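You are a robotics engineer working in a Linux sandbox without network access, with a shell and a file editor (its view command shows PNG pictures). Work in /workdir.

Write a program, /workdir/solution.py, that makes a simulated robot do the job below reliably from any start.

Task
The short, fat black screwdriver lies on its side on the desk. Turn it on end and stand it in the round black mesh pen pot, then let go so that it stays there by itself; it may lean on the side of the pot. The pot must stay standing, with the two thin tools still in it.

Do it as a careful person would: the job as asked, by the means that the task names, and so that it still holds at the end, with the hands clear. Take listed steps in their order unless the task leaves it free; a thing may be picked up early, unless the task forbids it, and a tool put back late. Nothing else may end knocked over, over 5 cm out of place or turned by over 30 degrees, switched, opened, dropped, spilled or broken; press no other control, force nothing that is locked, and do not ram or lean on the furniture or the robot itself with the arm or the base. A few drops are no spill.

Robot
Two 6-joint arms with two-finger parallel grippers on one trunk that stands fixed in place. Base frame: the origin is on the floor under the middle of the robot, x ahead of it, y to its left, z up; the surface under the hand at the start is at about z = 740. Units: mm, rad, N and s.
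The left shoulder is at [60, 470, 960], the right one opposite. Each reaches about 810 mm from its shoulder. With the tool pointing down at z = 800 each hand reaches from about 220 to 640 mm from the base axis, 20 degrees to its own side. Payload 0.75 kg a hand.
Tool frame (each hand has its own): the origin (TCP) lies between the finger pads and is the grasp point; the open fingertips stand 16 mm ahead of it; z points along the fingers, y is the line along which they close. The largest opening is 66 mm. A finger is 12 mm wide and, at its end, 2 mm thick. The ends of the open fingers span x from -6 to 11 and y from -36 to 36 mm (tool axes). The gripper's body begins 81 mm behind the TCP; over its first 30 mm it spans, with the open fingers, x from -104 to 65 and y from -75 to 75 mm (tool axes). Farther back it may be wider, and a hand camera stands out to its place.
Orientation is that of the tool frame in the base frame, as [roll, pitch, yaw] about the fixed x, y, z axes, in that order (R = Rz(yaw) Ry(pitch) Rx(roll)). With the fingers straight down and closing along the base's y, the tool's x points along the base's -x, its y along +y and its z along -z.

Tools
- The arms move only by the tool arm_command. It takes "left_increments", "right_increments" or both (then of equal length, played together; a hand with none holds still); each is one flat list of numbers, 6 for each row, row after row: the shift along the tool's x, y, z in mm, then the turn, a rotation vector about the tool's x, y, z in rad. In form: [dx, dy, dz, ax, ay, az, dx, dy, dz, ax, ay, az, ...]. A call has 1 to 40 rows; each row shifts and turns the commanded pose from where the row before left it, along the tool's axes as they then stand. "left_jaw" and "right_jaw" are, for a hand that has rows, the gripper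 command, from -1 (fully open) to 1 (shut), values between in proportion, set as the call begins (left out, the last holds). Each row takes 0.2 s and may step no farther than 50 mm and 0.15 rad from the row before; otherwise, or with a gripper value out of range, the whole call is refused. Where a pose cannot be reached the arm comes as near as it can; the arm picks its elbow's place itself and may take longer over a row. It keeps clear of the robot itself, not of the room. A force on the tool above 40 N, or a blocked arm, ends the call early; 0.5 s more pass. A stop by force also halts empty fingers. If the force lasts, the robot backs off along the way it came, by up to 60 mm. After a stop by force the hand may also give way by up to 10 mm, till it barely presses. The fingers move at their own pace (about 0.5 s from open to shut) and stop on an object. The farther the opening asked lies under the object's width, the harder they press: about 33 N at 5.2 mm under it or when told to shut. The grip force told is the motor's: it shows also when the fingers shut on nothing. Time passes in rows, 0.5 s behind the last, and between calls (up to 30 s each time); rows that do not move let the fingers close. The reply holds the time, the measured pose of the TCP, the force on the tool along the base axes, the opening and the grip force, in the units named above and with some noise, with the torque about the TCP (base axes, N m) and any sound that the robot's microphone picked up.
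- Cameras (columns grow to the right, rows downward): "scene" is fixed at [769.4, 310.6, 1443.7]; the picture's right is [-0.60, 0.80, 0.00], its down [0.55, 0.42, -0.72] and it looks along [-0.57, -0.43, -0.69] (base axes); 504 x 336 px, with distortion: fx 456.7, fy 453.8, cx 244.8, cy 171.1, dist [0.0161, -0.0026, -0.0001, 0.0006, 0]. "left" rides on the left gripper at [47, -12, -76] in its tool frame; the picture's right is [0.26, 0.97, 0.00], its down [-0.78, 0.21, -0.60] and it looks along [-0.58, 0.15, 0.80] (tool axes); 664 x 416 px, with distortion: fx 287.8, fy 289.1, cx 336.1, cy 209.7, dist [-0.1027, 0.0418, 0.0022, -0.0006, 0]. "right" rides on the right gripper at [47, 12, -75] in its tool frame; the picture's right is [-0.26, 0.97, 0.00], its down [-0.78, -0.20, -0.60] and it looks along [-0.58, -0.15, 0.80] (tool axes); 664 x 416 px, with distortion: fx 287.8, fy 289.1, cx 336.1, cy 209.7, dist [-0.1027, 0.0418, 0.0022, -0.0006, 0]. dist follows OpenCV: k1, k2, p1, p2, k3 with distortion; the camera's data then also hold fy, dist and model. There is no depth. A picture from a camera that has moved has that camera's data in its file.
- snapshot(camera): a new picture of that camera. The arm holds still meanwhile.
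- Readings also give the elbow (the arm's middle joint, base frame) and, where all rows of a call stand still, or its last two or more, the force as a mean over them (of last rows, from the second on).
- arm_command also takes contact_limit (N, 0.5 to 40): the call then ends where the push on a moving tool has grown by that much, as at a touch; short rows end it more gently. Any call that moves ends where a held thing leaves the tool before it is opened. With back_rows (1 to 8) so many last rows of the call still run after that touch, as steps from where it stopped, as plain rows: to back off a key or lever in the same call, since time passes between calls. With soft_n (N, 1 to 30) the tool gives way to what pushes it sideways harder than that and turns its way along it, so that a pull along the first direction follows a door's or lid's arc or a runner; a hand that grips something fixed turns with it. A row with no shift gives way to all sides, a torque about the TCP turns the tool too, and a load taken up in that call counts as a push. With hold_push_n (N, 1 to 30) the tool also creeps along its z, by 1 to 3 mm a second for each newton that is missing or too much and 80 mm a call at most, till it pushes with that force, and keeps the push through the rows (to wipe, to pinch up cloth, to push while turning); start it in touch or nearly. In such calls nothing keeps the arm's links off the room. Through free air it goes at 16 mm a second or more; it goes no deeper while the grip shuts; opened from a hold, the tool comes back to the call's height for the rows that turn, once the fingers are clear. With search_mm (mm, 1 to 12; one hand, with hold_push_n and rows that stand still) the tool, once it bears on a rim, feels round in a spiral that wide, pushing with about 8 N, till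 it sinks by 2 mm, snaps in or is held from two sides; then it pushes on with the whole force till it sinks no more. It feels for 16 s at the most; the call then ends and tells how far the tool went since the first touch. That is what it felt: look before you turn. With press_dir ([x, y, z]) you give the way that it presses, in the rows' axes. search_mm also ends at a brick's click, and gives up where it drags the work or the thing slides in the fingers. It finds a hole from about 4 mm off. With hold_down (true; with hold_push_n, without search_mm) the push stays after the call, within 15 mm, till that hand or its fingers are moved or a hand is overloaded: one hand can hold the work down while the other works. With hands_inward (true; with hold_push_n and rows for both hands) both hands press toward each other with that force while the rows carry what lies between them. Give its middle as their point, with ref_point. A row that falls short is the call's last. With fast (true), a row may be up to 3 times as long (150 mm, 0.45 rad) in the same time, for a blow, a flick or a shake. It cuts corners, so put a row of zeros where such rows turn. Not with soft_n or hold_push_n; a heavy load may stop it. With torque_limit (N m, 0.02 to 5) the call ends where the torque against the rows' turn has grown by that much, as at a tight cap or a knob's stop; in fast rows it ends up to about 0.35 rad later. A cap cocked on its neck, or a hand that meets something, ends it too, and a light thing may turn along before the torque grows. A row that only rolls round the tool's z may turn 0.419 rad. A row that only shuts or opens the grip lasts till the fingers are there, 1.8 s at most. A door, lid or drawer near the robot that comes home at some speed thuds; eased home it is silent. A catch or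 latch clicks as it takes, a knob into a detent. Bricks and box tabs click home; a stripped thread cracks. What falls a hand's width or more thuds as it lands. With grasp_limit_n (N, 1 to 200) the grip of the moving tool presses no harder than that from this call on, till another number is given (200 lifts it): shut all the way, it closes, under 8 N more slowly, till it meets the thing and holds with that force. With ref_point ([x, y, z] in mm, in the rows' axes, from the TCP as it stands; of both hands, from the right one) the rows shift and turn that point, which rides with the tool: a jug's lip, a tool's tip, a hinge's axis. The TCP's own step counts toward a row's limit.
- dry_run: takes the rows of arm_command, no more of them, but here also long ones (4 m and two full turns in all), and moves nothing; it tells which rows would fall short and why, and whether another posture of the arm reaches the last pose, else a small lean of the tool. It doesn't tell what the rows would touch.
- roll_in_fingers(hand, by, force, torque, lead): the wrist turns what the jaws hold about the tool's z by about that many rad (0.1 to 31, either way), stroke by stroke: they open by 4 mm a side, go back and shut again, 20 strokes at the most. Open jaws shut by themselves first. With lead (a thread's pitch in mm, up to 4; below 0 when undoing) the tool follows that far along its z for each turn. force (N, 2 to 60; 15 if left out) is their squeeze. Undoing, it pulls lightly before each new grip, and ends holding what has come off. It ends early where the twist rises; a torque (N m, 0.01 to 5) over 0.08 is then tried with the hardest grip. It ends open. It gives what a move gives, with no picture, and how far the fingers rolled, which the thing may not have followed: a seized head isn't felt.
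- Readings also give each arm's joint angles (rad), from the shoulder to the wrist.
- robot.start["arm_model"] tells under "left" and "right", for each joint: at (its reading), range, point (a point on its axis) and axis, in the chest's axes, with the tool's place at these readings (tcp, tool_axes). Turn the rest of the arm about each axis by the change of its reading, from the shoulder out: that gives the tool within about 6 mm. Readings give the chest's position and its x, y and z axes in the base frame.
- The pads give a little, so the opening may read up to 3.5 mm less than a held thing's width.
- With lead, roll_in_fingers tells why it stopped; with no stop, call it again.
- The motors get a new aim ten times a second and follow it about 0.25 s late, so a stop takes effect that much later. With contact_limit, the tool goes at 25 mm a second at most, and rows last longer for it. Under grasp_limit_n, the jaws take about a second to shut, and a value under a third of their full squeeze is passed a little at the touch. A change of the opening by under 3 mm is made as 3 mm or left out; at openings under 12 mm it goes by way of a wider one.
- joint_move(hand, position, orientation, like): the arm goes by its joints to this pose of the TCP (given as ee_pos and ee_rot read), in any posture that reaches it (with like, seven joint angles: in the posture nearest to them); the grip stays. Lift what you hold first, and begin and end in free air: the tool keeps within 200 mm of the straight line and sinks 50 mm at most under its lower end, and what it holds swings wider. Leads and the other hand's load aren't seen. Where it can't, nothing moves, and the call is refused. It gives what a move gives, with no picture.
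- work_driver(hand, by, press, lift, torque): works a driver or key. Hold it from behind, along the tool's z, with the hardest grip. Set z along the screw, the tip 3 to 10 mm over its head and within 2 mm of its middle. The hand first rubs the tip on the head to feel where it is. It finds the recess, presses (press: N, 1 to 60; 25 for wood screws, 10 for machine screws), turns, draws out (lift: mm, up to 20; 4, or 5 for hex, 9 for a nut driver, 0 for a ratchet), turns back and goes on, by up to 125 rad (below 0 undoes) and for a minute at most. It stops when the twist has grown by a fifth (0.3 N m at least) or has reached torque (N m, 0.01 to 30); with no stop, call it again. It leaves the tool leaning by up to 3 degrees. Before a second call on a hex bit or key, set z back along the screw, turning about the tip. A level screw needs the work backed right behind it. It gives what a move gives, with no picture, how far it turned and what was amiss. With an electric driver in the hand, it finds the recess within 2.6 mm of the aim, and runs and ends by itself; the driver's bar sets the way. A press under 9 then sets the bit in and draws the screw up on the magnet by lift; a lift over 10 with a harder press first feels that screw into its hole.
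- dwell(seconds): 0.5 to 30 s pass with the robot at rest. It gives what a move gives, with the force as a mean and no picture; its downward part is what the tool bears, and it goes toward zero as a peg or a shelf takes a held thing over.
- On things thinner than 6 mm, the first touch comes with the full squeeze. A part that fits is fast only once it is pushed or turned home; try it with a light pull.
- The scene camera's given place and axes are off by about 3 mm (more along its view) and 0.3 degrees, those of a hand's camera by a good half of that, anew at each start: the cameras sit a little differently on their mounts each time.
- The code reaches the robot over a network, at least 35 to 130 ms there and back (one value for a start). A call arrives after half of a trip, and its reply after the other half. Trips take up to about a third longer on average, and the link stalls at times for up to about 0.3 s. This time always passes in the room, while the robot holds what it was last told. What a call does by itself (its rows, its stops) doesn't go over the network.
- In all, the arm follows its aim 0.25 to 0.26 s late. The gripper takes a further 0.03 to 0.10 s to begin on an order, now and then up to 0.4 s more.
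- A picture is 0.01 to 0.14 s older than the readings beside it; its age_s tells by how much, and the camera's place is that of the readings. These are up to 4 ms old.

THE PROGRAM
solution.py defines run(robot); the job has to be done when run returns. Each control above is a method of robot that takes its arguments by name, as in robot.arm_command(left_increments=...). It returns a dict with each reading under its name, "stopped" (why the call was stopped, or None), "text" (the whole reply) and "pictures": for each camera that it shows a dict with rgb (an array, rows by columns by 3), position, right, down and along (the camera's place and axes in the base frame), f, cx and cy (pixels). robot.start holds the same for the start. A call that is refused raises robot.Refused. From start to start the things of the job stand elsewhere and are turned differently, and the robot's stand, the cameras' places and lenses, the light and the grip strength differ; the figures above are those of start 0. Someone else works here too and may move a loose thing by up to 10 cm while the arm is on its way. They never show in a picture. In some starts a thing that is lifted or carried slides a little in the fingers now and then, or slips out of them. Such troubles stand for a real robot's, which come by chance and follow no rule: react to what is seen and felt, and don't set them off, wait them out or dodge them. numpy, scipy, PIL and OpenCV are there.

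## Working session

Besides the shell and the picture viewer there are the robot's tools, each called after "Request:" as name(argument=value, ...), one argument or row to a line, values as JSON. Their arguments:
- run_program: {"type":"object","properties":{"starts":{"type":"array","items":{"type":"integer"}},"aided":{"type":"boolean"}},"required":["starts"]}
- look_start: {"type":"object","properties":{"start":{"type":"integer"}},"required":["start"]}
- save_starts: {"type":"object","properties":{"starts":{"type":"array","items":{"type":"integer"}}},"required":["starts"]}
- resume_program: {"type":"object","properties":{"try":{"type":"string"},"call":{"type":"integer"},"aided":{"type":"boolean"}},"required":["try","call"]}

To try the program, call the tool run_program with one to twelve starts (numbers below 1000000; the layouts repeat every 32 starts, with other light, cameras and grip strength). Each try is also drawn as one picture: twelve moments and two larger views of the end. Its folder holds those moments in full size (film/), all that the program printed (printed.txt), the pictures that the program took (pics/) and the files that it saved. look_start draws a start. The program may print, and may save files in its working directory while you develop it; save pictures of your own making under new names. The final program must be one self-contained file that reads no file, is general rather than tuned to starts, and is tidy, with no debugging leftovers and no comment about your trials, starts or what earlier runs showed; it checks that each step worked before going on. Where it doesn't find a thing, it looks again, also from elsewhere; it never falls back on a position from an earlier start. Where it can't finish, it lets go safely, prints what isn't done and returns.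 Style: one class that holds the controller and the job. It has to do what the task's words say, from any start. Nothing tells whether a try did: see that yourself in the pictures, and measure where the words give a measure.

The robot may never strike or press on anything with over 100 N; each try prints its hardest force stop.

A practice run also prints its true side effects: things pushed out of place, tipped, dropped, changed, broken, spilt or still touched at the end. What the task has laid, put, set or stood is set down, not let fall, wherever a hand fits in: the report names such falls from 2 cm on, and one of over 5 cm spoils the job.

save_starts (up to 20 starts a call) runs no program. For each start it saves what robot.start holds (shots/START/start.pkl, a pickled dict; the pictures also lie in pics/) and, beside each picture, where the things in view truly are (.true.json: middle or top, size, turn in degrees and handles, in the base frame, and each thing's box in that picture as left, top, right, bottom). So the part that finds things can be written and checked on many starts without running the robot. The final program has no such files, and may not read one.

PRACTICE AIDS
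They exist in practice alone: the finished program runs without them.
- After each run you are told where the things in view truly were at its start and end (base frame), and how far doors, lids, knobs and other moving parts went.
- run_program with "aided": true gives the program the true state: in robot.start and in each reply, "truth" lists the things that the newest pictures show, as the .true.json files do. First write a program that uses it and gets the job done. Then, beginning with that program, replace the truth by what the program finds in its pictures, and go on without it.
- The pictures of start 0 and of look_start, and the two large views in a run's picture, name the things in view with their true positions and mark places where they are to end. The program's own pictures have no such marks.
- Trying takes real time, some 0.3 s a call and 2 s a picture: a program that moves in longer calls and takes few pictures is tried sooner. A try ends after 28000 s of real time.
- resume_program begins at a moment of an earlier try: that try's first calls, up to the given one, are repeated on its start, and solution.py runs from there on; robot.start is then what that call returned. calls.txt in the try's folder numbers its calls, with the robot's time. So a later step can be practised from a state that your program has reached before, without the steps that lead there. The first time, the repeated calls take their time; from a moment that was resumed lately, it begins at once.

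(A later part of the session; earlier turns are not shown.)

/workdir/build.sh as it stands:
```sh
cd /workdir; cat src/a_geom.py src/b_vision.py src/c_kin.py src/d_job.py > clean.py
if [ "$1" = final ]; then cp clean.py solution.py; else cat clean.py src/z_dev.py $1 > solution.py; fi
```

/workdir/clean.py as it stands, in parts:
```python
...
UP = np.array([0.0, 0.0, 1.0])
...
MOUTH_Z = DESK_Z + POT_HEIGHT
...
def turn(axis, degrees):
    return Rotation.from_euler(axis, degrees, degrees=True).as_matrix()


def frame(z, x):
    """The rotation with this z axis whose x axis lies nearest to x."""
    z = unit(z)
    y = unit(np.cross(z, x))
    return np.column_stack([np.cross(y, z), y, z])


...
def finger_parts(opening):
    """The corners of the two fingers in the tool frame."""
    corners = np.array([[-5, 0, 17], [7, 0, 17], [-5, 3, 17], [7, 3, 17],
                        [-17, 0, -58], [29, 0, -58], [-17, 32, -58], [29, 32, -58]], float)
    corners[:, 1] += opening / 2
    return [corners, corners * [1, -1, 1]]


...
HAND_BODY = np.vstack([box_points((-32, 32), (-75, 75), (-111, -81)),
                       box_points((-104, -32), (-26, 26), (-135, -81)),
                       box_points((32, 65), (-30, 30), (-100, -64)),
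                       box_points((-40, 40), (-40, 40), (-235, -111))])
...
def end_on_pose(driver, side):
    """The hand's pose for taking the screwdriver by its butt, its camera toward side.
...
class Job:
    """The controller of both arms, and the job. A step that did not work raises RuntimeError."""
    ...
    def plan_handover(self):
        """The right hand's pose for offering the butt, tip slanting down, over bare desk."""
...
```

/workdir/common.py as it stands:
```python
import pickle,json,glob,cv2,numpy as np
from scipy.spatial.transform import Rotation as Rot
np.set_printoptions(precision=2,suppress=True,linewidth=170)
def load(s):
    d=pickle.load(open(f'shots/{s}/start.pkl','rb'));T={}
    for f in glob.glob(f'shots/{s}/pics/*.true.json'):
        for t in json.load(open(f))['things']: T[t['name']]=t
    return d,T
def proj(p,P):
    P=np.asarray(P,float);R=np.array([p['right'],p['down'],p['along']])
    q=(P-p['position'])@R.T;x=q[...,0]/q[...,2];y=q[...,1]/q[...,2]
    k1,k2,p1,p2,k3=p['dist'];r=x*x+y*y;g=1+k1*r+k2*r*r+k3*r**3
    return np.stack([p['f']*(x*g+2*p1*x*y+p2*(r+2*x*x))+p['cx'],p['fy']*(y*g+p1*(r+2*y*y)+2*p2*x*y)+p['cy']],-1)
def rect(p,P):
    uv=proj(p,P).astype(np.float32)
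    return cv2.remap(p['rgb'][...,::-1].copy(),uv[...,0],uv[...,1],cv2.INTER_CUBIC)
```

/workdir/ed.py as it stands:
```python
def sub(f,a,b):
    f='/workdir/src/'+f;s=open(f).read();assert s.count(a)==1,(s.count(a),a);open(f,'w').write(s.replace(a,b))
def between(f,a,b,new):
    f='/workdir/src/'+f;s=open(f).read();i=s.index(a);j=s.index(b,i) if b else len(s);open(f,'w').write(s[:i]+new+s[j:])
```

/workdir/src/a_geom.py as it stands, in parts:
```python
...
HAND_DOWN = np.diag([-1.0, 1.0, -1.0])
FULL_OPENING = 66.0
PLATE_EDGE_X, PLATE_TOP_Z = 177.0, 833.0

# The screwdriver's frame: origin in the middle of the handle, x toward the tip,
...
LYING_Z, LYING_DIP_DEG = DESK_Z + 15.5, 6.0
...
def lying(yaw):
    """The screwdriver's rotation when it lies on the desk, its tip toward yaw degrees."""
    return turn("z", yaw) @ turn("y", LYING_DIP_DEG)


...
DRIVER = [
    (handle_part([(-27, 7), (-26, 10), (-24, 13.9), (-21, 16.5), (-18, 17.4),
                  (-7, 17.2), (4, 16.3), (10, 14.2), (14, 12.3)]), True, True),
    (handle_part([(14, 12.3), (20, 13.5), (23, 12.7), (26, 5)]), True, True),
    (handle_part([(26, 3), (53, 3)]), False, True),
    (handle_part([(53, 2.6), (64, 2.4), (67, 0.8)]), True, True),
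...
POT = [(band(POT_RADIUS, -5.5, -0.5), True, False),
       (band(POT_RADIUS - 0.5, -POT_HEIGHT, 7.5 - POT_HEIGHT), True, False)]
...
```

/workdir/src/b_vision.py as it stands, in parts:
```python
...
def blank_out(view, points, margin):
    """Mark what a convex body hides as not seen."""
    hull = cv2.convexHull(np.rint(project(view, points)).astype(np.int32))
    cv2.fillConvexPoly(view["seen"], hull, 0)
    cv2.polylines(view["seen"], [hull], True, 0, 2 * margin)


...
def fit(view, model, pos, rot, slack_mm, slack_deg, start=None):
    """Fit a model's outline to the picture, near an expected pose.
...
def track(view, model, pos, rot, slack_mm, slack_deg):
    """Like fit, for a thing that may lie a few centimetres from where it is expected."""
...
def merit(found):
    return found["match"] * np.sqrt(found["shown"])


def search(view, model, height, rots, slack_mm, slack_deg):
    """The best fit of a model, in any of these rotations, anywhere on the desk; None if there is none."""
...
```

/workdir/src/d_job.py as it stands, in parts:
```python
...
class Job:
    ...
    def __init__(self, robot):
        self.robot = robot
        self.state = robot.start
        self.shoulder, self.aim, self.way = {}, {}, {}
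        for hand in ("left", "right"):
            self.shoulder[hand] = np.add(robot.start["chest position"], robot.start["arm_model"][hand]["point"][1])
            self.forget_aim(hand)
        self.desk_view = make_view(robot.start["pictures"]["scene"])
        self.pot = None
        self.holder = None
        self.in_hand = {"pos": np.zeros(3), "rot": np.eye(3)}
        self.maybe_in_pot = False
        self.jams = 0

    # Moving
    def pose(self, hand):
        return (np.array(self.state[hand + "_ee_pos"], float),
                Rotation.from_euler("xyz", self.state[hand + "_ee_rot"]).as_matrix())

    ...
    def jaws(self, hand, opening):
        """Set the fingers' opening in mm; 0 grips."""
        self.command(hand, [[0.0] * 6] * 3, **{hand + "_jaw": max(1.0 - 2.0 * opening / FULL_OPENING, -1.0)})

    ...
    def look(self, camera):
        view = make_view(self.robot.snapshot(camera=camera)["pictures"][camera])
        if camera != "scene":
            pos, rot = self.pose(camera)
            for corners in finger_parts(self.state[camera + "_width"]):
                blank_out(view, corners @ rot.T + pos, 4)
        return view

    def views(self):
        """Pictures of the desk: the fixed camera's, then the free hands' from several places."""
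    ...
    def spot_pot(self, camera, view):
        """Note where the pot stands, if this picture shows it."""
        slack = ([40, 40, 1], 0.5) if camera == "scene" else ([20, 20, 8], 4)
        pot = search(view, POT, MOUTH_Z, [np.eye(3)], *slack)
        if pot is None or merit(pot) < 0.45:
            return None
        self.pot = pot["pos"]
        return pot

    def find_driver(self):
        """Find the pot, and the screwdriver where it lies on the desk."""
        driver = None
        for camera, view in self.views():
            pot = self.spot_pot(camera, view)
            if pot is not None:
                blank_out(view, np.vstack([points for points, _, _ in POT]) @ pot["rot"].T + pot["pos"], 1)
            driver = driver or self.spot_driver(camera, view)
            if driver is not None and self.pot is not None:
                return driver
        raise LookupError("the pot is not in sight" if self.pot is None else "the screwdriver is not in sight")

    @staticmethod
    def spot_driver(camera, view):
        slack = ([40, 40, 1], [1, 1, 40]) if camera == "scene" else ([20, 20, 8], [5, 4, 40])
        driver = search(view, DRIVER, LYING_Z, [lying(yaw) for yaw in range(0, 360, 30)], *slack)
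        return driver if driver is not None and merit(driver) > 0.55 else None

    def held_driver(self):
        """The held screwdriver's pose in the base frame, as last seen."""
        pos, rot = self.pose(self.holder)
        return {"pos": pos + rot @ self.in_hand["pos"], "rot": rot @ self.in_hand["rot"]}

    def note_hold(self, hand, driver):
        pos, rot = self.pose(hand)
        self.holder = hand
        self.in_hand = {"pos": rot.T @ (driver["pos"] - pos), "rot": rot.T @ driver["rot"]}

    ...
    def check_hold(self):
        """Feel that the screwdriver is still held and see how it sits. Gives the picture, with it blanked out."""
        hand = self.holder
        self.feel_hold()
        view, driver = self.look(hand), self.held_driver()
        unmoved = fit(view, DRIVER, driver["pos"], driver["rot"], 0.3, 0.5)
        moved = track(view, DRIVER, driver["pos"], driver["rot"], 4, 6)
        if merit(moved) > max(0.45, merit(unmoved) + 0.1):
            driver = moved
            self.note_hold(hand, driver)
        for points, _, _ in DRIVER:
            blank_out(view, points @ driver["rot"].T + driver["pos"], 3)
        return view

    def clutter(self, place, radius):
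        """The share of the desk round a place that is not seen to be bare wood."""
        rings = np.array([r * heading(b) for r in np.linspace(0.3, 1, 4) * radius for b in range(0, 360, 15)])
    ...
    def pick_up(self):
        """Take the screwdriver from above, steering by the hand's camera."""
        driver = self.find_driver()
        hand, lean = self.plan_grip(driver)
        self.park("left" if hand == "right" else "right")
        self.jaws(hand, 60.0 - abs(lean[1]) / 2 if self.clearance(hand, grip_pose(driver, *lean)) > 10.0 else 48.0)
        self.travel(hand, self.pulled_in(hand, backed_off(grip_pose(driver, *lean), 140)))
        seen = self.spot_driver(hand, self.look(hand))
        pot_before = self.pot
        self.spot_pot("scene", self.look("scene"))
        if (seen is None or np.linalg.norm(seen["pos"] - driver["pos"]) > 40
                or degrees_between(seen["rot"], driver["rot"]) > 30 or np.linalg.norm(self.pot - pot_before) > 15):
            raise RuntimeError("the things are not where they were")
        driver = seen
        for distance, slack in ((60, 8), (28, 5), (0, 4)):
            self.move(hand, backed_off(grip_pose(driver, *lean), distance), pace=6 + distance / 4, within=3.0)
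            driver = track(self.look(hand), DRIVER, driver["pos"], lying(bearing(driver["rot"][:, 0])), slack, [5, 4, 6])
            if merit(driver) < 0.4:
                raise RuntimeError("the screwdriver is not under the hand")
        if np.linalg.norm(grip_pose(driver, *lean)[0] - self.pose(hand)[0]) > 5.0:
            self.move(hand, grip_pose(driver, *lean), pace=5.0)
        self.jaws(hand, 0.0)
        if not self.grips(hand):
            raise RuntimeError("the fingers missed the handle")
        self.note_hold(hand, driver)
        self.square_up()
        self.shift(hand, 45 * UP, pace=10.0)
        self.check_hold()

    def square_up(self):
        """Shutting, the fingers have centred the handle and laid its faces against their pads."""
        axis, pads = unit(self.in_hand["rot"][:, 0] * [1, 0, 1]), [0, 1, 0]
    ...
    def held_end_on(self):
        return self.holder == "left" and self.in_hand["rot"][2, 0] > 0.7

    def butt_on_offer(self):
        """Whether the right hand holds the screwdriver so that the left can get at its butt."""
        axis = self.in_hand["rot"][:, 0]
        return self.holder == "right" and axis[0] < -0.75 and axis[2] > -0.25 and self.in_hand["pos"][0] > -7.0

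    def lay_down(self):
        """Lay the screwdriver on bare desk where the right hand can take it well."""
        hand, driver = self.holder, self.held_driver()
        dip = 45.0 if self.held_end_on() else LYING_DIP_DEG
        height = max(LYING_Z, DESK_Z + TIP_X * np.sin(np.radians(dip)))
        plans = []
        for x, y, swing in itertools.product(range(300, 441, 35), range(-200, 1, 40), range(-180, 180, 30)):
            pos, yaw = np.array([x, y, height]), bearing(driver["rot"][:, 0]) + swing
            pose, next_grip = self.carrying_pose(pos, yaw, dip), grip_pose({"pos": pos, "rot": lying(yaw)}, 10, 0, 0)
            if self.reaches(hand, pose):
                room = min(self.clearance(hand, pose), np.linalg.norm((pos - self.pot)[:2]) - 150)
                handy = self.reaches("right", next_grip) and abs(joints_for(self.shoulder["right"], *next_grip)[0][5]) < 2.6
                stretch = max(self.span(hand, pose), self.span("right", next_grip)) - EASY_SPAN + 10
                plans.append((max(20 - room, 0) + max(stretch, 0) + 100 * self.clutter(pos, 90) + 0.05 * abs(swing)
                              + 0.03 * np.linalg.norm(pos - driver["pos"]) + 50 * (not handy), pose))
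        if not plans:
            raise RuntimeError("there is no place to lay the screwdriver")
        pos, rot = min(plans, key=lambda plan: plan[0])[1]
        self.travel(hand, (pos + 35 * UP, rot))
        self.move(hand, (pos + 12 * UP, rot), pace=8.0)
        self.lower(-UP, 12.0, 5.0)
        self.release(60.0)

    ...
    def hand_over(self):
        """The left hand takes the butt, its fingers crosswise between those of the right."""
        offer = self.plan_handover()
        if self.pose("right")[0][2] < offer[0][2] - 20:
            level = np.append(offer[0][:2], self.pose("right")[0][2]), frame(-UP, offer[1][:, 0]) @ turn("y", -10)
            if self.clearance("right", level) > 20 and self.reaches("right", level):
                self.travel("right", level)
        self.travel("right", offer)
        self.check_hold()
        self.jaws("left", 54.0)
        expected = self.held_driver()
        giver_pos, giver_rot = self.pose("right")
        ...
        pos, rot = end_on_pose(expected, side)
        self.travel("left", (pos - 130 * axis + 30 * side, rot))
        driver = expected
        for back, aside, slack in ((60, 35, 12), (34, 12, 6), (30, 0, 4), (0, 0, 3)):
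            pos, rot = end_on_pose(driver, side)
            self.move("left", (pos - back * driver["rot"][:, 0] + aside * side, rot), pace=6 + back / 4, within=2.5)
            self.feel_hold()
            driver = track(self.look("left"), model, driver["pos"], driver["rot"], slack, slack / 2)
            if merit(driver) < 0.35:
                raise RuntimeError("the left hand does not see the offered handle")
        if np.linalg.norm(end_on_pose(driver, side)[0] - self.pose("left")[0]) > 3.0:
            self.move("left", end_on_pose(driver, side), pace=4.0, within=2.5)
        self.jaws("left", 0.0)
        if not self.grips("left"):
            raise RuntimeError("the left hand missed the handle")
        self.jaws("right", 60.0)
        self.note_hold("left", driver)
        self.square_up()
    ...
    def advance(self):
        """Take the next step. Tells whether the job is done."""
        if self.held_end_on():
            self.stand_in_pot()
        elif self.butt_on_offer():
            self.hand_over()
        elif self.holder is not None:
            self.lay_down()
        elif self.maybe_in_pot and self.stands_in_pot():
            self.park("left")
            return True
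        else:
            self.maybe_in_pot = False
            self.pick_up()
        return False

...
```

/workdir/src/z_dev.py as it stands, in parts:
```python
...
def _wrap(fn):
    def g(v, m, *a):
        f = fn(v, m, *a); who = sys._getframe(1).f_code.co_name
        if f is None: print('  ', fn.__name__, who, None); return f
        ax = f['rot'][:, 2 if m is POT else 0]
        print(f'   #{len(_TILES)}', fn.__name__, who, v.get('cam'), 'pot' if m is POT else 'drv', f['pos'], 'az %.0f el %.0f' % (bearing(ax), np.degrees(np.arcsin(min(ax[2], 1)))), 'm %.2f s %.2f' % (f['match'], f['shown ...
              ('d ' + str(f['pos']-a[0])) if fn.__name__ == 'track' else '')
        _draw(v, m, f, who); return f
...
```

```bash
cd /workdir && ./lg 12 14 | grep -E "PLAN|Setback|jaws|hold |lower|Done" | cut -c1-120 | grep -v check_hold | head -30; echo; ./lg 10 3 | grep -E "PLAN|Setback|jaws|hold |hand_over|Done" | cut -c1-120 | tail -22
```

```text
PLAN ('right' (12 -8 0))
 jaws right 56.0 56.2 0.1
Setback: the screwdriver is not under the hand
PLAN ('right' (28 -16 0))
 jaws right 52.0 51.9 0.0
 jaws right 0.0 35.5 31.5
 hold right [-1.5 -0.1 11.1] [-68.3 2 -21.6]
 lower r t36.8 1 [334.5 -43.7 775.4] err [0.2 0 0] 0.2 F [-2.0 -2.9 5.6] w 35.5
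 lower r t37.6 1 [333.6 -44.8 770.5] err [-0.7 -1.1 -0.9] 0.4 F [-7.5 -9.8 6.3] w 35.5
 lower r t38.4 1 [335.9 -42.2 768.8] err [1.6 1.5 2.3] 0.5 F [-7.0 -8.6 5.3] w 35.5
 lower r t39.2 1 [336 -42.3 766.4] err [1.7 1.4 1.6] 0.7 F [-5.2 -4.5 6.7] w 35.5
 lower r t40.0 1 [336.2 -42.1 766.2] err [1.9 1.6 3.8] 0.6 F [-0.2 -3.1 10.4] w 35.5
 lower r t40.9 1 [336 -42.2 766.3] err [-0.2 -0.1 -0.9] 0.1 F [6.4 6.4 1.0] w 35.5
 jaws right 60.0 60.5 0.1
PLAN ('right' (12 0 0))
 jaws right 60.0 60.5 0.1
 jaws right 0.0 32.8 30.9
 hold right [0.7 3.4 7] [-86.2 -0.1 -3.8]
 hold right [1.8 0.7 5.8] [-86 2.2 -3.3]
 jaws left 54.0 53.8 0.1
 jaws left 0.0 30.8 30.9
 jaws right 60.0 59.7 0.0
 hold left [3.9 1.3 17.5] [14.7 -0.5 75.3]
 hold left [4.4 -0.8 19.2] [14.1 0.3 75.9]
 lower l t106.0 1 [427.4 149.6 857.3] err [-0 -0.4 0.1] 0.2 F [2.9 -1.5 6.2] w 30.8
 lower l t106.9 1 [427.4 149.3 853.5] err [-0.3 -0.8 0.2] 0.4 F [0.5 -0.2 5.8] w 30.8
 lower l t107.7 1 [427.6 149.4 852.6] err [-0.3 -0.7 3.1] 0.4 F [-1.7 2.0 9.8] w 30.8
 lower l t108.8 2 [429.8 151.5 847.4] err [1.9 1.2 -1.2] 0.3 F [13.1 -8.7 1.7] w 30.8
 lower l t109.6 1 [429.9 151.1 846.6] err [1.7 0.8 3.3] 0.5 F [5.6 -0.8 12.8] w 30.8
 lower l t110.6 2 [428.1 150.1 841.7] err [-0 -0.4 -0.8] 0.7 F [11.9 -6.9 1.8] w 30.8

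 #50 track hand_over left[40] drv [346 -62.3 848] az -101 el -78 m 0.98 s 1.00 d [-0.6 1.5 1.1]
 #51 track hand_over left[41] drv [345.8 -62.5 847.4] az -100 el -78 m 0.98 s 1.00 d [-0.2 -0.1 -0.6]
 #52 track hand_over left[42] drv [343.8 -63.7 847.9] az -99 el -78 m 0.98 s 1.00 d [-2 -1.2 0.5]
 jaws left 0.0 31.0 20.7
 jaws right 60.0 59.7 0.1
 hold left [-2.2 2.7 20.6] [14.5 -0.3 75.5]
 #53 track check_hold left[43] drv [333.9 -66.1 848.3] az -106 el -77 m 0.96 s 0.69 d [-9.9 0.4 -0.6]
 hold left [7.5 0.4 18.9] [16.2 -0.8 73.8]
 #55 track check_hold left[45] drv [338.9 75.8 950.3] az -44 el -89 m 0.88 s 0.68 d [-1.2 1 1.3]
 hold left [8.7 0.3 17.2] [14.6 -0.7 75.4]
 #57 track check_hold left[46] drv [427.4 99.4 951.3] az 60 el -84 m 0.88 s 0.69 d [-0.2 -0 -1.5]
 hold left [9.1 0 18.7] [17.8 -0.1 72.2]
 #59 track check_hold left[47] drv [431.6 108 905.6] az 22 el -88 m 0.91 s 0.68 d [-0.2 -0.2 0.7]
 hold left [8.7 -0.2 18.1] [17 -1 73]
 #61 track check_hold left[48] drv [428.4 106.8 877.4] az 34 el -87 m 0.81 s 0.69 d [0 0 0.2]
 hold left [8.6 -0.1 17.8] [17.6 -0.8 72.4]
 #63 track check_hold left[53] drv [428.5 104.6 846] az -43 el -85 m 0.75 s 0.68 d [-0.2 0.2 0]
 #65 track check_hold left[60] drv [428.2 103.1 846.4] az 56 el -87 m 0.76 s 0.68 d [0.2 0 -0.2]
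 hold left [8.7 0.1 18.1] [18 -0.7 72]
 jaws left 41.0 38.9 0.1
 jaws left 66.0 66.0 0.0
Done: the screwdriver stands in the pot.
```

```bash
cd /workdir && sh build.sh && cat > t23.py <<'E'
from common import *
from scipy.spatial import cKDTree
exec(open('clean.py').read())
class Rb: pass
def dense_fingers(w):
    out=[]
    for c in finger_parts(w):
        for s in np.linspace(0,1,16): out.append(c[:4]*(1-s)+c[4:]*s)
    return np.vstack(out)
for ang in (-35,-30,-22,-14,-6,0,10,18,25,32,40):
    res=[]
    for s in (0,3,8,14,26):
        d,T=load(s);r=Rb();r.start=d;j=Job(r);j.pot=np.array(T['pen pot']['centre'])*[1,1,0]+MOUTH_Z*UP;j.holder='right'
        a=turn('y',ang)@[-1,0,0];j.in_hand={'pos':np.array([2,0,6.]),'rot':frame(np.cross(a,[0,1,0]),a)}
        try:
            o=j.plan_handover();drv={'pos':o[0]+o[1]@j.in_hand['pos'],'rot':o[1]@j.in_hand['rot']};t=end_on_pose(drv,-o[1][:,1])
            A=HAND_BODY@o[1].T+o[0];B=np.vstack([HAND_BODY,dense_fingers(54)])@t[1].T+t[0]
            res.append('%s dip%d gap %.0f'%(drv['pos'].round(),-np.degrees(np.arcsin(drv['rot'][2,0])),cKDTree(A).query(B)[0].min()))
        except RuntimeError as e: res.append('none')
    print(ang,' | '.join(res))
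E
python3 t23.py
```

```text
-35 [420. -20. 900.] dip59 gap 48 | [340. -60. 900.] dip59 gap 48 | [ 300. -100.  900.] dip59 gap 48 | [300. -20. 900.] dip59 gap 48 | [300. -60. 900.] dip59 gap 48
-30 [420. -20. 900.] dip59 gap 47 | [340. -60. 900.] dip59 gap 47 | [ 300. -100.  900.] dip59 gap 47 | [300. -20. 900.] dip59 gap 47 | [300. -60. 900.] dip59 gap 47
-22 [420. -20. 900.] dip59 gap 42 | [340. -60. 900.] dip70 gap 42 | [ 300. -100.  900.] dip59 gap 42 | [300.  20. 900.] dip70 gap 42 | [300. -20. 900.] dip70 gap 42
-14 [420. -20. 900.] dip59 gap 32 | [340. -60. 900.] dip70 gap 32 | [ 300. -100.  900.] dip59 gap 32 | [300.  20. 900.] dip70 gap 32 | [300. -20. 900.] dip70 gap 32
-6 [420. -60. 840.] dip59 gap 23 | [ 340. -100.  840.] dip59 gap 23 | [ 300. -100.  840.] dip59 gap 23 | [ 300. -100.  840.] dip59 gap 23 | [ 300. -100.  840.] dip59 gap 23
0 [420. -60. 840.] dip59 gap 17 | [ 340. -100.  840.] dip59 gap 17 | [ 300. -100.  840.] dip59 gap 17 | [ 300. -100.  840.] dip59 gap 17 | [ 300. -100.  840.] dip59 gap 17
10 [420. -20. 840.] dip70 gap 2 | [340. -60. 840.] dip70 gap 2 | [ 300. -100.  840.] dip60 gap 2 | [300. -20. 840.] dip70 gap 2 | [300. -60. 840.] dip70 gap 2
18 [420. -20. 840.] dip70 gap 3 | [340. -60. 840.] dip70 gap 3 | [ 300. -100.  840.] dip59 gap 3 | [300. -20. 840.] dip70 gap 3 | [300. -20. 840.] dip70 gap 3
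25 [420. -20. 840.] dip69 gap 3 | [340. -60. 840.] dip69 gap 3 | [ 300. -100.  840.] dip59 gap 3 | [300. -20. 840.] dip69 gap 3 | [300. -20. 840.] dip69 gap 3
32 [420. -20. 840.] dip70 gap 3 | [340. -60. 840.] dip70 gap 3 | [ 300. -100.  840.] dip59 gap 3 | [300. -20. 840.] dip70 gap 3 | [300. -20. 840.] dip70 gap 3
40 [420. -20. 840.] dip70 gap 3 | [340. -60. 840.] dip70 gap 3 | [ 300. -100.  840.] dip60 gap 3 | [300. -20. 840.] dip70 gap 3 | [300. -20. 840.] dip70 gap 3
```

```bash
cd /workdir && cat > e1.py <<'E'
from ed import *
D='d_job.py'
sub('b_vision.py','''    return found["match"] * np.sqrt(found["shown"])''','''    return 0.0 if found is None else found["match"] * np.sqrt(found["shown"])''')
sub(D,'if pot is None or merit(pot) < 0.45:','if merit(pot) < 0.45:')
between(D,'    def find_driver','    def note_hold','''    def find_driver(self):
        """Find the pot, and the screwdriver where it lies on the desk. In doubt, look from elsewhere."""
        driver = None
        for camera, view in self.views():
            pot = self.spot_pot(camera, view)
            if pot is not None:
                blank_out(view, np.vstack([points for points, _, _ in POT]) @ pot["rot"].T + pot["pos"], 1)
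            driver = max(driver, self.spot_driver(camera, view), key=merit)
            if merit(driver) > 0.72 and self.pot is not None:
                break
        if self.pot is None or merit(driver) < 0.5:
            raise LookupError("the pot is not in sight" if self.pot is None else "the screwdriver is not in sight")
        return driver

    @staticmethod
    def spot_driver(camera, view):
        slack = ([40, 40, 1], [1, 1, 40]) if camera == "scene" else ([20, 20, 8], [5, 4, 40])
        return search(view, DRIVER, LYING_Z, [lying(yaw) for yaw in range(0, 360, 30)], *slack)

    def held_driver(self, swing=0.0):
        """The held screwdriver's pose in the base frame: as last seen, or swung between the pads by some degrees."""
        pos, rot = self.pose(self.holder)
        swung = rot @ turn("y", swing)
        return {"pos": pos + rot @ PINCH + swung @ (self.in_hand["pos"] - PINCH), "rot": swung @ self.in_hand["rot"]}

''')
between(D,'        view, driver = self.look(hand), self.held_driver()','        for points, _, _ in DRIVER:\n            blank_out','''        view, driver = self.look(hand), self.held_driver()
        score = merit(fit(view, DRIVER, driver["pos"], driver["rot"], 0.3, 0.5))
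        for swings, margin in (((0,), 0.1), ((-45, -30, -15, 15, 30, 45, 60), 0.15)):
            moved = max((track(view, DRIVER, guess["pos"], guess["rot"], 4, 6) for guess in map(self.held_driver, swings)),
                        key=merit)
            if merit(moved) > max(0.45, score + margin):
                driver = moved
            score = max(score, merit(moved))
            if score > 0.65:
                break
        self.note_hold(hand, driver)
''')
sub(D,'if (seen is None or np','if (merit(seen) < 0.5 or np')
sub(D,'''self.in_hand["rot"][2, 0] > 0.7''','''self.in_hand["rot"][2, 0] > 0.82''')
sub(D,'''return self.holder == "right" and axis[0] < -0.75 and axis[2] > -0.25 and self.in_hand["pos"][0] > -7.0''',
 '''return self.holder == "right" and axis[0] < 0 and -0.55 < axis[2] < 0.17 and self.in_hand["pos"][0] > -7.0''')
sub(D,'''        dip = 45.0 if self.held_end_on() else LYING_DIP_DEG''','''        dip = max(np.degrees(np.arcsin(self.in_hand["rot"][2, 0])) - 40.0, LYING_DIP_DEG)''')
sub(D,'''        self.check_hold()
        self.jaws("left", 54.0)''','''        self.check_hold()
        if not self.butt_on_offer():
            raise RuntimeError("the screwdriver has slid in the right hand")
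        self.jaws("left", 54.0)''')
sub(D,'''            if merit(driver) < 0.35:
                raise RuntimeError("the left hand does not''','''            if merit(driver) < 0.58:
                raise RuntimeError("the left hand does not''')
sub(D,'''        offer = self.plan_handover()
''','''        self.offers += 1
        offer = self.plan_handover()
''')
sub(D,'''        self.jams = 0
''','''        self.offers = self.jams = 0
''')
sub(D,'''        elif self.butt_on_offer():''','''        elif self.butt_on_offer() and self.offers < 2:''')
sub(D,'''            self.maybe_in_pot = False
            self.pick_up()''','''            self.maybe_in_pot, self.offers = False, 0
            self.pick_up()''')
sub('a_geom.py','''FULL_OPENING = 66.0
''','''FULL_OPENING = 66.0
PINCH = np.array([0.0, 0.0, 7.0])  # where the pads bear on the handle, in the tool frame
''')
sub('z_dev.py','''who = sys._getframe(1).f_code.co_name
''','''who = sys._getframe(1).f_code.co_name
        if who == '<genexpr>':
            who = 'check_hold'
            if sys._getframe(2).f_locals.get('margin') != 0.1 and merit(f) < sys._getframe(2).f_locals['score'] + .1: return f
''')
E
python3 e1.py && sh build.sh && python3 -c "import solution"
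```

```text
(no output)
```

Request:
run_program(
  starts=[26,27,28,29,30,31],
  aided=true,
)

```text
start 26: the program ran to its end; ended at 100 s after 79 calls; force stops 0; side effects: none; picture: runs/014_start26/film.png
truly, at the start (base frame, mm): stubby screwdriver middle [285.0, -182.0, 756.0], turned 139.0 degrees; pen pot middle [380.0, 100.0, 789.0], turned 90.0 degrees; fibreglass brush middle [369.0, 108.0, 803.0], turned 90.0 degrees; pin vice middle [391.0, 92.0, 803.0], turned 90.0 degrees; lid middle [540.0, -400.0, 813.0], turned 90.0 degrees; axle punch middle [572.0, 104.0, 746.0], turned 117.0 degrees; brass wheel gauge middle [579.0, 42.0, 745.0], turned 78.0 degrees; tin of grey paint middle [540.0, -400.0, 775.0], turned 90.0 degrees; glue bottle cap middle [510.0, -500.0, 820.0], turned 90.0 degrees; black tool tray middle [600.0, 74.0, 749.0], turned 95.0 degrees; tweezer arm middle [622.0, 73.0, 747.0], turned to 0.0 degrees (shut 0.0, open 5.0); steel tweezers middle [627.0, 75.0, 747.0], turned 99.0 degrees; jeweller's screwdriver middle [576.0, -84.0, 746.0], turned 93.0 degrees; jeweller's screwdriver middle [600.0, -70.0, 746.0], turned 97.0 degrees; jeweller's screwdriver middle [628.0, -85.0, 746.0], turned 91.0 degrees
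truly, at the end (base frame, mm): stubby screwdriver middle [378.0, 119.0, 791.0], turned -123.0 degrees; pen pot middle [380.0, 108.0, 789.0], turned 89.0 degrees; fibreglass brush middle [363.0, 115.0, 803.0], turned 116.0 degrees; lid middle [540.0, -400.0, 813.0], turned 90.0 degrees; pin vice middle [393.0, 98.0, 803.0], turned 130.0 degrees; glue bottle cap middle [510.0, -500.0, 820.0], turned 90.0 degrees; tin of grey paint middle [540.0, -400.0, 775.0], turned 90.0 degrees; glue bottle middle [510.0, -500.0, 783.0], turned 90.0 degrees; degreaser bottle cap middle [370.0, -700.0, 872.0], turned 102.0 degrees; bottle of degreaser middle [370.0, -700.0, 808.0], turned 102.0 degrees
truly, parts that move: tweezer arm turns from 0 (shut) to 5 (open) degrees: 0 at the start, 0 to 0 on the way, 0 at the end; right catch of the spares tub turns from 0 (shut) to 90 (open) degrees: -0 at the start, -0 to -0 on the way, -0 at the end; left catch of the spares tub turns from 0 (shut) to 90 (open) degrees: -0 at the start, -0 to -0 on the way, -0 at the end
PLAN ('right', (6, 0, 0))
GAP 28.3 [379.0, 101.0, 823.0]
GAP -2.3 [380.0, 104.0, 792.0]
BLOB 0.80
Done: the screwdriver stands in the pot.

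start 27: the program ran to its end; ended at 79 s after 71 calls; force stops 0; side effects: none; picture: runs/014_start27/film.png
truly, at the start (base frame, mm): stubby screwdriver middle [393.0, -180.0, 756.0], turned -48.0 degrees; pen pot middle [430.0, 150.0, 789.0], turned 90.0 degrees; fibreglass brush middle [419.0, 158.0, 803.0], turned 90.0 degrees; pin vice middle [441.0, 142.0, 803.0], turned 90.0 degrees; lid middle [590.0, -350.0, 813.0], turned 90.0 degrees; tin of grey paint middle [590.0, -350.0, 775.0], turned 90.0 degrees
truly, at the end (base frame, mm): stubby screwdriver middle [425.0, 156.0, 792.0], turned -127.0 degrees; pen pot middle [428.0, 158.0, 789.0], turned 91.0 degrees; fibreglass brush middle [408.0, 166.0, 805.0], turned 105.0 degrees; pin vice middle [446.0, 150.0, 804.0], turned 84.0 degrees; glue bottle cap middle [560.0, -450.0, 820.0], turned 90.0 degrees; lid middle [590.0, -350.0, 813.0], turned 90.0 degrees; glue bottle middle [560.0, -450.0, 783.0], turned 90.0 degrees; tin of grey paint middle [590.0, -350.0, 775.0], turned 90.0 degrees; bottle of degreaser middle [420.0, -650.0, 808.0], turned 102.0 degrees; spray bottle trigger middle [427.0, 725.0, 965.0], turned to -0.0 degrees (shut 0.0, open 20.0)
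truly, parts that move: spray bottle trigger turns from 0 (shut) to 20 (open) degrees: -0 at the start, -0 to -0 on the way, -0 at the end; right catch of the spares tub turns from 0 (shut) to 90 (open) degrees: -0 at the start, -0 to -0 on the way, -0 at the end; tweezer arm turns from 0 (shut) to 5 (open) degrees: 0 at the start, 0 to 0 on the way, 0 at the end
PLAN ('right', (12, 0, 0))
GAP 27.8 [425.0, 151.0, 822.0]
GAP -1.8 [427.0, 152.0, 792.0]
BLOB 0.89
Done: the screwdriver stands in the pot.

start 28: the program ran to its end; ended at 96 s after 87 calls; force stops 0; side effects: none; picture: runs/014_start28/film.png
truly, at the start (base frame, mm): stubby screwdriver middle [298.0, -11.0, 756.0], turned 26.0 degrees; pen pot middle [380.0, 100.0, 789.0], turned 90.0 degrees; fibreglass brush middle [369.0, 109.0, 803.0], turned 90.0 degrees; pin vice middle [391.0, 92.0, 803.0], turned 90.0 degrees; axle punch middle [572.0, 104.0, 746.0], turned 117.0 degrees
truly, at the end (base frame, mm): stubby screwdriver middle [378.0, 107.0, 792.0], turned 2.0 degrees; pen pot middle [377.0, 104.0, 789.0], turned 86.0 degrees; fibreglass brush middle [358.0, 118.0, 805.0], turned 84.0 degrees; lid middle [540.0, -400.0, 813.0], turned 90.0 degrees; glue bottle cap middle [510.0, -500.0, 820.0], turned 90.0 degrees; pin vice middle [390.0, 93.0, 803.0], turned 88.0 degrees; tin of grey paint middle [540.0, -400.0, 775.0], turned 90.0 degrees; glue bottle middle [510.0, -500.0, 783.0], turned 90.0 degrees; degreaser bottle cap middle [370.0, -700.0, 872.0], turned 102.0 degrees; bottle of degreaser middle [370.0, -700.0, 808.0], turned 102.0 degrees
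truly, parts that move: tweezer arm turns from 0 (shut) to 5 (open) degrees: 0 at the start, 0 to 0 on the way, 0 at the end; right catch of the spares tub turns from 0 (shut) to 90 (open) degrees: -0 at the start, -0 to -0 on the way, -0 at the end
PLAN ('right', (0, 16, 0))
Setback: the right arm stopped in row 5 (right hand): the held thing left the tool; the commanded pose is now
PLAN ('right', (0, 16, 0))
GAP 29.4 [383.0, 100.0, 823.0]
GAP -2.0 [381.0, 102.0, 792.0]
BLOB 0.95
Done: the screwdriver stands in the pot.

start 29: the program ran to its end; ended at 101 s after 86 calls; force stops 0; side effects: none; picture: runs/014_start29/film.png
truly, at the start (base frame, mm): stubby screwdriver middle [300.0, -25.0, 756.0], turned -163.0 degrees; pen pot middle [380.0, 100.0, 789.0], turned 90.0 degrees; fibreglass brush middle [369.0, 108.0, 803.0], turned 90.0 degrees; pin vice middle [391.0, 92.0, 803.0], turned 90.0 degrees; jeweller's screwdriver middle [576.0, -84.0, 746.0], turned 93.0 degrees; jeweller's screwdriver middle [600.0, -70.0, 746.0], turned 97.0 degrees; brass wheel gauge middle [579.0, 42.0, 745.0], turned 78.0 degrees; jeweller's screwdriver middle [628.0, -85.0, 746.0], turned 91.0 degrees; lid middle [540.0, -400.0, 813.0], turned 90.0 degrees; axle punch middle [572.0, 104.0, 746.0], turned 117.0 degrees; jeweller's screwdriver middle [651.0, -62.0, 746.0], turned 98.0 degrees; black tool tray middle [600.0, 74.0, 749.0], turned 95.0 degrees; tweezer arm middle [622.0, 73.0, 747.0], turned to 0.0 degrees (shut 0.0, open 5.0); steel tweezers middle [627.0, 75.0, 747.0], turned 99.0 degrees; tin of grey paint middle [540.0, -400.0, 775.0], turned 90.0 degrees; right catch of the spares tub middle [700.0, -149.0, 763.0], turned to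 -0.0 degrees (shut 0.0, open 90.0)
truly, at the end (base frame, mm): stubby screwdriver middle [375.0, 106.0, 792.0], turned -151.0 degrees; pen pot middle [378.0, 105.0, 789.0], turned 89.0 degrees; fibreglass brush middle [360.0, 115.0, 804.0], turned 84.0 degrees; lid middle [540.0, -400.0, 813.0], turned 90.0 degrees; glue bottle cap middle [510.0, -500.0, 820.0], turned 90.0 degrees; pin vice middle [395.0, 97.0, 804.0], turned 90.0 degrees; tin of grey paint middle [540.0, -400.0, 775.0], turned 90.0 degrees; glue bottle middle [510.0, -500.0, 783.0], turned 90.0 degrees; spray bottle middle [340.0, 675.0, 875.0], turned 180.0 degrees; degreaser bottle cap middle [370.0, -700.0, 872.0], turned 102.0 degrees; bottle of degreaser middle [370.0, -700.0, 808.0], turned 102.0 degrees
truly, parts that move: tweezer arm turns from 0 (shut) to 5 (open) degrees: 0 at the start, 0 to 0 on the way, 0 at the end; right catch of the spares tub turns from 0 (shut) to 90 (open) degrees: -0 at the start, -0 to -0 on the way, -0 at the end; left catch of the spares tub turns from 0 (shut) to 90 (open) degrees: -0 at the start, -0 to -0 on the way, -0 at the end
PLAN ('right', (6, 0, 0))
Setback: the screwdriver is not under the hand
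PLAN ('right', (0, 0, 0))
GAP 28.6 [376.0, 101.0, 824.0]
GAP -2.8 [378.0, 100.0, 792.0]
BLOB 0.94
Done: the screwdriver stands in the pot.

start 30: the program ran to its end; ended at 83 s after 73 calls; force stops 0; side effects: none; picture: runs/014_start30/film.png
truly, at the start (base frame, mm): stubby screwdriver middle [267.0, -91.0, 756.0], turned -94.0 degrees; pen pot middle [380.0, 100.0, 789.0], turned 90.0 degrees; fibreglass brush middle [369.0, 108.0, 803.0], turned 90.0 degrees; pin vice middle [391.0, 92.0, 803.0], turned 90.0 degrees; jeweller's screwdriver middle [576.0, -84.0, 746.0], turned 93.0 degrees; jeweller's screwdriver middle [600.0, -70.0, 746.0], turned 97.0 degrees; lid middle [540.0, -400.0, 813.0], turned 90.0 degrees; jeweller's screwdriver middle [628.0, -85.0, 746.0], turned 91.0 degrees; brass wheel gauge middle [579.0, 42.0, 745.0], turned 78.0 degrees; jeweller's screwdriver middle [651.0, -62.0, 746.0], turned 98.0 degrees; tin of grey paint middle [540.0, -400.0, 775.0], turned 90.0 degrees; axle punch middle [572.0, 104.0, 746.0], turned 117.0 degrees
truly, at the end (base frame, mm): stubby screwdriver middle [371.0, 108.0, 792.0], turned -113.0 degrees; pen pot middle [374.0, 109.0, 789.0], turned 88.0 degrees; fibreglass brush middle [355.0, 120.0, 805.0], turned 82.0 degrees; pin vice middle [391.0, 100.0, 803.0], turned 79.0 degrees; lid middle [540.0, -400.0, 813.0], turned 90.0 degrees; glue bottle cap middle [510.0, -500.0, 820.0], turned 90.0 degrees; tin of grey paint middle [540.0, -400.0, 775.0], turned 90.0 degrees; glue bottle middle [510.0, -500.0, 783.0], turned 90.0 degrees; degreaser bottle cap middle [370.0, -700.0, 872.0], turned 102.0 degrees; bottle of degreaser middle [370.0, -700.0, 808.0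], turned 102.0 degrees
truly, parts that move: tweezer arm turns from 0 (shut) to 5 (open) degrees: 0 at the start, 0 to 0 on the way, 0 at the end; right catch of the spares tub turns from 0 (shut) to 90 (open) degrees: -0 at the start, -0 to -0 on the way, -0 at the end
PLAN ('right', (12, -8, 0))
GAP 27.7 [376.0, 101.0, 821.0]
GAP -2.0 [374.0, 103.0, 792.0]
BLOB 0.99
Done: the screwdriver stands in the pot.

start 31: the program ran to its end; ended at 90 s after 73 calls; force stops 0; side effects: none; picture: runs/014_start31/film.png
truly, at the start (base frame, mm): stubby screwdriver middle [317.0, -176.0, 756.0], turned 71.0 degrees; pen pot middle [430.0, 100.0, 789.0], turned 90.0 degrees; fibreglass brush middle [419.0, 108.0, 803.0], turned 90.0 degrees; pin vice middle [441.0, 92.0, 803.0], turned 90.0 degrees; lid middle [590.0, -400.0, 813.0], turned 90.0 degrees; tin of grey paint middle [590.0, -400.0, 775.0], turned 90.0 degrees; jeweller's screwdriver middle [626.0, -84.0, 746.0], turned 93.0 degrees; axle punch middle [622.0, 104.0, 746.0], turned 117.0 degrees; glue bottle middle [560.0, -500.0, 783.0], turned 90.0 degrees; brass wheel gauge middle [629.0, 42.0, 745.0], turned 78.0 degrees; jeweller's screwdriver middle [650.0, -70.0, 746.0], turned 97.0 degrees; black tool tray middle [650.0, 74.0, 749.0], turned 95.0 degrees; jeweller's screwdriver middle [678.0, -85.0, 746.0], turned 91.0 degrees; tweezer arm middle [672.0, 73.0, 747.0], turned to 0.0 degrees (shut 0.0, open 5.0); steel tweezers middle [677.0, 75.0, 747.0], turned 99.0 degrees; art brush middle [700.0, -385.0, 745.0], turned 98.0 degrees
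truly, at the end (base frame, mm): stubby screwdriver middle [413.0, 101.0, 792.0], turned -137.0 degrees; pen pot middle [419.0, 107.0, 789.0], turned 87.0 degrees; fibreglass brush middle [407.0, 121.0, 803.0], turned 103.0 degrees; pin vice middle [435.0, 100.0, 803.0], turned 90.0 degrees; lid middle [590.0, -400.0, 813.0], turned 90.0 degrees; glue bottle cap middle [560.0, -500.0, 820.0], turned 90.0 degrees; tin of grey paint middle [590.0, -400.0, 775.0], turned 90.0 degrees; glue bottle middle [560.0, -500.0, 783.0], turned 90.0 degrees; spray bottle middle [390.0, 675.0, 875.0], turned 180.0 degrees
truly, parts that move: tweezer arm turns from 0 (shut) to 5 (open) degrees: 0 at the start, 0 to 0 on the way, 0 at the end; right catch of the spares tub turns from 0 (shut) to 90 (open) degrees: -0 at the start, -0 to -0 on the way, -0 at the end; spray bottle trigger turns from 0 (shut) to 20 (open) degrees: -0 at the start, -0 to -0 on the way, -0 at the end
PLAN ('right', (12, 0, 0))
GAP 28.7 [422.0, 99.0, 823.0]
GAP -3.4 [419.0, 98.0, 792.0]
BLOB 0.99
Done: the screwdriver stands in the pot.
```

```bash
cd /workdir && ./lg 14 26 | grep -vE "lower|TRUE|move " | sed -n 12,50p | cut -c1-130; ./lg 14 28 | grep -B8 -A8 Setback | cut -c1-150
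```

```text
 jaws right 0.0 32.8 29.0
 hold right [1.5 0.6 7] [-89.5 0.1 0.5]
 #7 track check_hold right[6] drv [295.3 -187.6 789.3] az 141 el -7 m 0.94 s 0.73 d [0.3 0.6 1]
 hold right [1.4 -0.6 6] [-87.7 2.1 1]
 travel r t27.6 33 [301.9 -66.4 796.1] err [1.3 -0.3 1] 0.1 F [-5.1 -10.4 1.6] w 32.2
 travel r t32.2 20 [301.3 -64.5 840.5] err [0.7 1.6 -0.3] 0.4 F [9.2 6.5 -13.8] w 32.2
 #8 track check_hold right[7] drv [301.5 -62.1 839.3] az -93 el -70 m 0.93 s 0.68 d [0.8 -3.7 -0.3]
 hold right [-0.2 0.2 2.7] [-88.6 0.9 1.1]
 jaws left 54.0 53.9 0.0
 travel l t37.6 15 [274.7 -12.4 974.1] err [0.4 -1.9 -7] 1.3 F [-5.2 15.2 -1.8] w 53.9
 #9 track hand_over left[8] drv [308.1 -77.8 854.5] az -94 el -73 m 0.93 s 0.89 d [6.7 -15.3 15.1]
 #10 track hand_over left[9] drv [308.5 -75.4 854.3] az -95 el -73 m 0.98 s 1.00 d [0.4 2.4 -0.2]
 #11 track hand_over left[10] drv [308.2 -74.5 854.5] az -95 el -73 m 0.98 s 1.00 d [-0.3 0.9 0.2]
 #12 track hand_over left[11] drv [307.5 -73.8 854.9] az -95 el -72 m 0.98 s 1.00 d [-0.7 0.7 0.4]
 jaws left 0.0 31.0 28.8
 jaws right 60.0 60.0 0.1
 hold left [6.3 1 20.5] [14.8 0.3 75.2]
 #13 track check_hold left[12] drv [308 -75.1 856.1] az -98 el -71 m 0.94 s 0.67 d [0.4 -0.3 0.5]
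 hold left [6.3 -0 20.5] [14.8 -0 75.2]
 travel r t64.5 19 [291.4 -333.2 1030.9] err [1.4 -4.1 0.9] 0.6 F [12.2 6.1 5.7] w 60.0
 #14 search spot_pot scene[13] pot [384.4 98 838.4] az -39 el 89 m 0.81 s 1.00 
 travel l t67.3 9 [293.1 78.7 970.9] err [-2 0.1 -1] 0.3 F [7.7 -14.7 -1.9] w 31.0
 #15 track check_hold left[14] drv [292.3 79.1 948.8] az -87 el -89 m 0.80 s 0.68 d [-0.2 -0.2 -0.7]
 hold left [6.3 0 20.5] [14.8 -0 75.2]
 #16 search spot_pot left[14] pot [378 89.1 846.6] az 171 el 87 m 0.66 s 0.77 
 SURVEY (np.float64(90.0) np.float64(1.0))
 #17 track check_hold left[15] drv [372.1 91.9 954.4] az -3 el -88 m 0.94 s 0.69 d [0 0.9 0.1]
 hold left [6.3 -0 20.5] [14.8 -0 75.2]
 #18 track stand_in_pot left[15] pot [383.7 97.2 843.3] az 149 el 86 m 0.97 s 0.44 d [5.7 8.2 -3.2]
 #19 track check_hold left[16] drv [379.9 100 903] az -6 el -87 m 0.82 s 0.68 d [-0.3 1.2 -1.8]
 hold left [8 -0.4 21.8] [16.4 -0.5 73.6]
 #20 track stand_in_pot left[16] pot [381.5 98.7 841.2] az 148 el 86 m 0.93 s 0.50 d [-2.2 1.5 -2.2]
 #21 track check_hold left[17] drv [379.1 100.6 884] az -10 el -87 m 0.79 s 0.68 d [-0 0.7 3.7]
 hold left [7.5 -0.2 18.1] [17.6 -0.8 72.3]
 #22 track stand_in_pot left[17] pot [380.5 98.8 841.2] az 148 el 86 m 0.93 s 0.50 d [-1 0 -0]
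GAP 28.3 [379.0 101.0 823.0]
GAP -2.3 [380.0 104.0 792.0]
 jaws left 39.7 38.0 0.0
 jaws left 66.0 65.8 0.2
 #5 track pick_up right[4] drv [281.4 -17.4 756.7] az 22 el -8 m 0.81 s 1.00 d [1.5 -1 0.2]
 move r t12.0 5 [283.4 -18.8 767.7] err [-1 0.6 0.5] 0.3 F [-6.4 -12.7 5.5] w 52.0
 [5] TRUE drv [280.1 -19.6 756] tilt 0 pot [380 100] 0
 #6 track pick_up right[5] drv [282.4 -17.7 757.4] az 22 el -7 m 0.79 s 1.00 d [1 -0.3 0.7]
 jaws right 0.0 35.2 30.5
 hold right [1.2 -2.7 9.9] [-82.8 -2.4 6.8]
 EXTRA 15.6 {'stopped in row 5 (right hand)': 'the held thing left the tool; the commanded pose is now the measured one'}
 move r t15.6 5 [281.7 -19.4 806.8] err [-1.9 -2 -5.9] 0.6 F [-0.5 1.4 0.6] w 0.0
Setback: the right arm stopped in row 5 (right hand): the held thing left the tool; the commanded pose is now the measured one
 jaws right 44.0 44.0 0.1
 move r t20.1 5 [289.4 -34.4 860.7] err [1.4 0.1 -3.8] 0.4 F [7.7 13.5 -6.1] w 44.0
 [6] TRUE drv [259.5 18.9 754.7] tilt 154 pot [380 100] 0
 #7 search spot_pot scene[6] pot [378.7 106.9 838.5] az 15 el 89 m 0.71 s 0.83 
 #8 search spot_driver scene[6] drv [259.3 25.7 755.5] az 9 el -6 m 1.00 s 1.00 
PLAN ('right' (0 16 0))
 jaws right 52.0 52.0 0.1
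 travel r t24.0 5 [247.3 -17.6 899.8] err [0.1 0.8 -0.7] 0.4 F [9.1 16.6 -1.3] w 52.0
```

```bash
cd /workdir && ls *.py src/; grep -l "_main" *.py src/*.py; 
```

```text
clean.py
common.py
crops.py
e1.py
e2.py
e3.py
e4.py
e5.py
e6.py
ed.py
exp2.py
exp3.py
exp4.py
exp_base.py
fing.py
mont.py
prof.py
solution.py
summ.py
t.py
t1.py
t2.py
t20.py
t21.py
t22.py
t23.py
t3.py
t4.py
t5.py
t6.py
t7.py
t8.py
t9.py
vis.py
z.py

src/:
a_geom.py
b_vision.py
c_kin.py
d_job.py
z_dev.py
e3.py
exp4.py
mont.py
solution.py
src/z_dev.py
```

```bash
cd /workdir && cat > x_swing.py <<'E'

_run = run
def _main(job):
    job.holder = 'right'; a = np.array([-1., 0, 0.01]); job.in_hand = {'pos': np.array([1.1, 0, 7.2]), 'rot': frame(np.cross(a, [0, 1, 0]), a)}
    job.pot = np.array([384.4, 98.1, 838.3]); job.run()
def run(robot):
    d = pickle.load(open('/workdir/shots/26/start.pkl', 'rb'))
    class W:
        start = {**d, **{k: v for k, v in robot.start.items() if k != 'pictures'}}
        def __getattr__(s, n): return getattr(robot, n)
    _run(W())
E
sh build.sh x_swing.py
```

```text
(no output)
```

Request:
resume_program(
  try="013_start26",
  call=17,
  aided=true,
)

```text
start 26: the program ran to its end; ended at 145 s after 90 calls; force stops 0; side effects: none; picture: runs/015_start26/film.png
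truly, at the start (base frame, mm): stubby screwdriver middle [285.0, -182.0, 756.0], turned 139.0 degrees; pen pot middle [380.0, 100.0, 789.0], turned 90.0 degrees; fibreglass brush middle [369.0, 108.0, 803.0], turned 90.0 degrees; pin vice middle [391.0, 92.0, 803.0], turned 90.0 degrees; lid middle [540.0, -400.0, 813.0], turned 90.0 degrees; axle punch middle [572.0, 104.0, 746.0], turned 117.0 degrees; brass wheel gauge middle [579.0, 42.0, 745.0], turned 78.0 degrees; tin of grey paint middle [540.0, -400.0, 775.0], turned 90.0 degrees; glue bottle cap middle [510.0, -500.0, 820.0], turned 90.0 degrees; black tool tray middle [600.0, 74.0, 749.0], turned 95.0 degrees; tweezer arm middle [622.0, 73.0, 747.0], turned to 0.0 degrees (shut 0.0, open 5.0); steel tweezers middle [627.0, 75.0, 747.0], turned 99.0 degrees; jeweller's screwdriver middle [576.0, -84.0, 746.0], turned 93.0 degrees; jeweller's screwdriver middle [600.0, -70.0, 746.0], turned 97.0 degrees; jeweller's screwdriver middle [628.0, -85.0, 746.0], turned 91.0 degrees
truly, at the end (base frame, mm): stubby screwdriver middle [379.0, 110.0, 792.0], turned -156.0 degrees; pen pot middle [381.0, 110.0, 789.0], turned 88.0 degrees; fibreglass brush middle [363.0, 118.0, 803.0], turned 117.0 degrees; lid middle [540.0, -400.0, 813.0], turned 90.0 degrees; pin vice middle [398.0, 99.0, 804.0], turned 78.0 degrees; glue bottle cap middle [510.0, -500.0, 820.0], turned 90.0 degrees; tin of grey paint middle [540.0, -400.0, 775.0], turned 90.0 degrees; glue bottle middle [510.0, -500.0, 783.0], turned 90.0 degrees; degreaser bottle cap middle [370.0, -700.0, 872.0], turned 102.0 degrees; bottle of degreaser middle [370.0, -700.0, 808.0], turned 102.0 degrees
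truly, parts that move: tweezer arm turns from 0 (shut) to 5 (open) degrees: 0 at the start, 0 to 0 on the way, 0 at the end; right catch of the spares tub turns from 0 (shut) to 90 (open) degrees: -0 at the start, -0 to -0 on the way, -0 at the end; spray bottle trigger turns from 0 (shut) to 20 (open) degrees: -0 at the start, -0 to -0 on the way, -0 at the end; left catch of the spares tub turns from 0 (shut) to 90 (open) degrees: -0 at the start, -0 to -0 on the way, -0 at the end
Setback: the screwdriver has slid in the right hand
PLAN ('right', (12, 0, 0))
GAP 28.8 [378.0, 102.0, 823.0]
GAP -1.3 [381.0, 103.0, 792.0]
BLOB 0.93
Done: the screwdriver stands in the pot.
```

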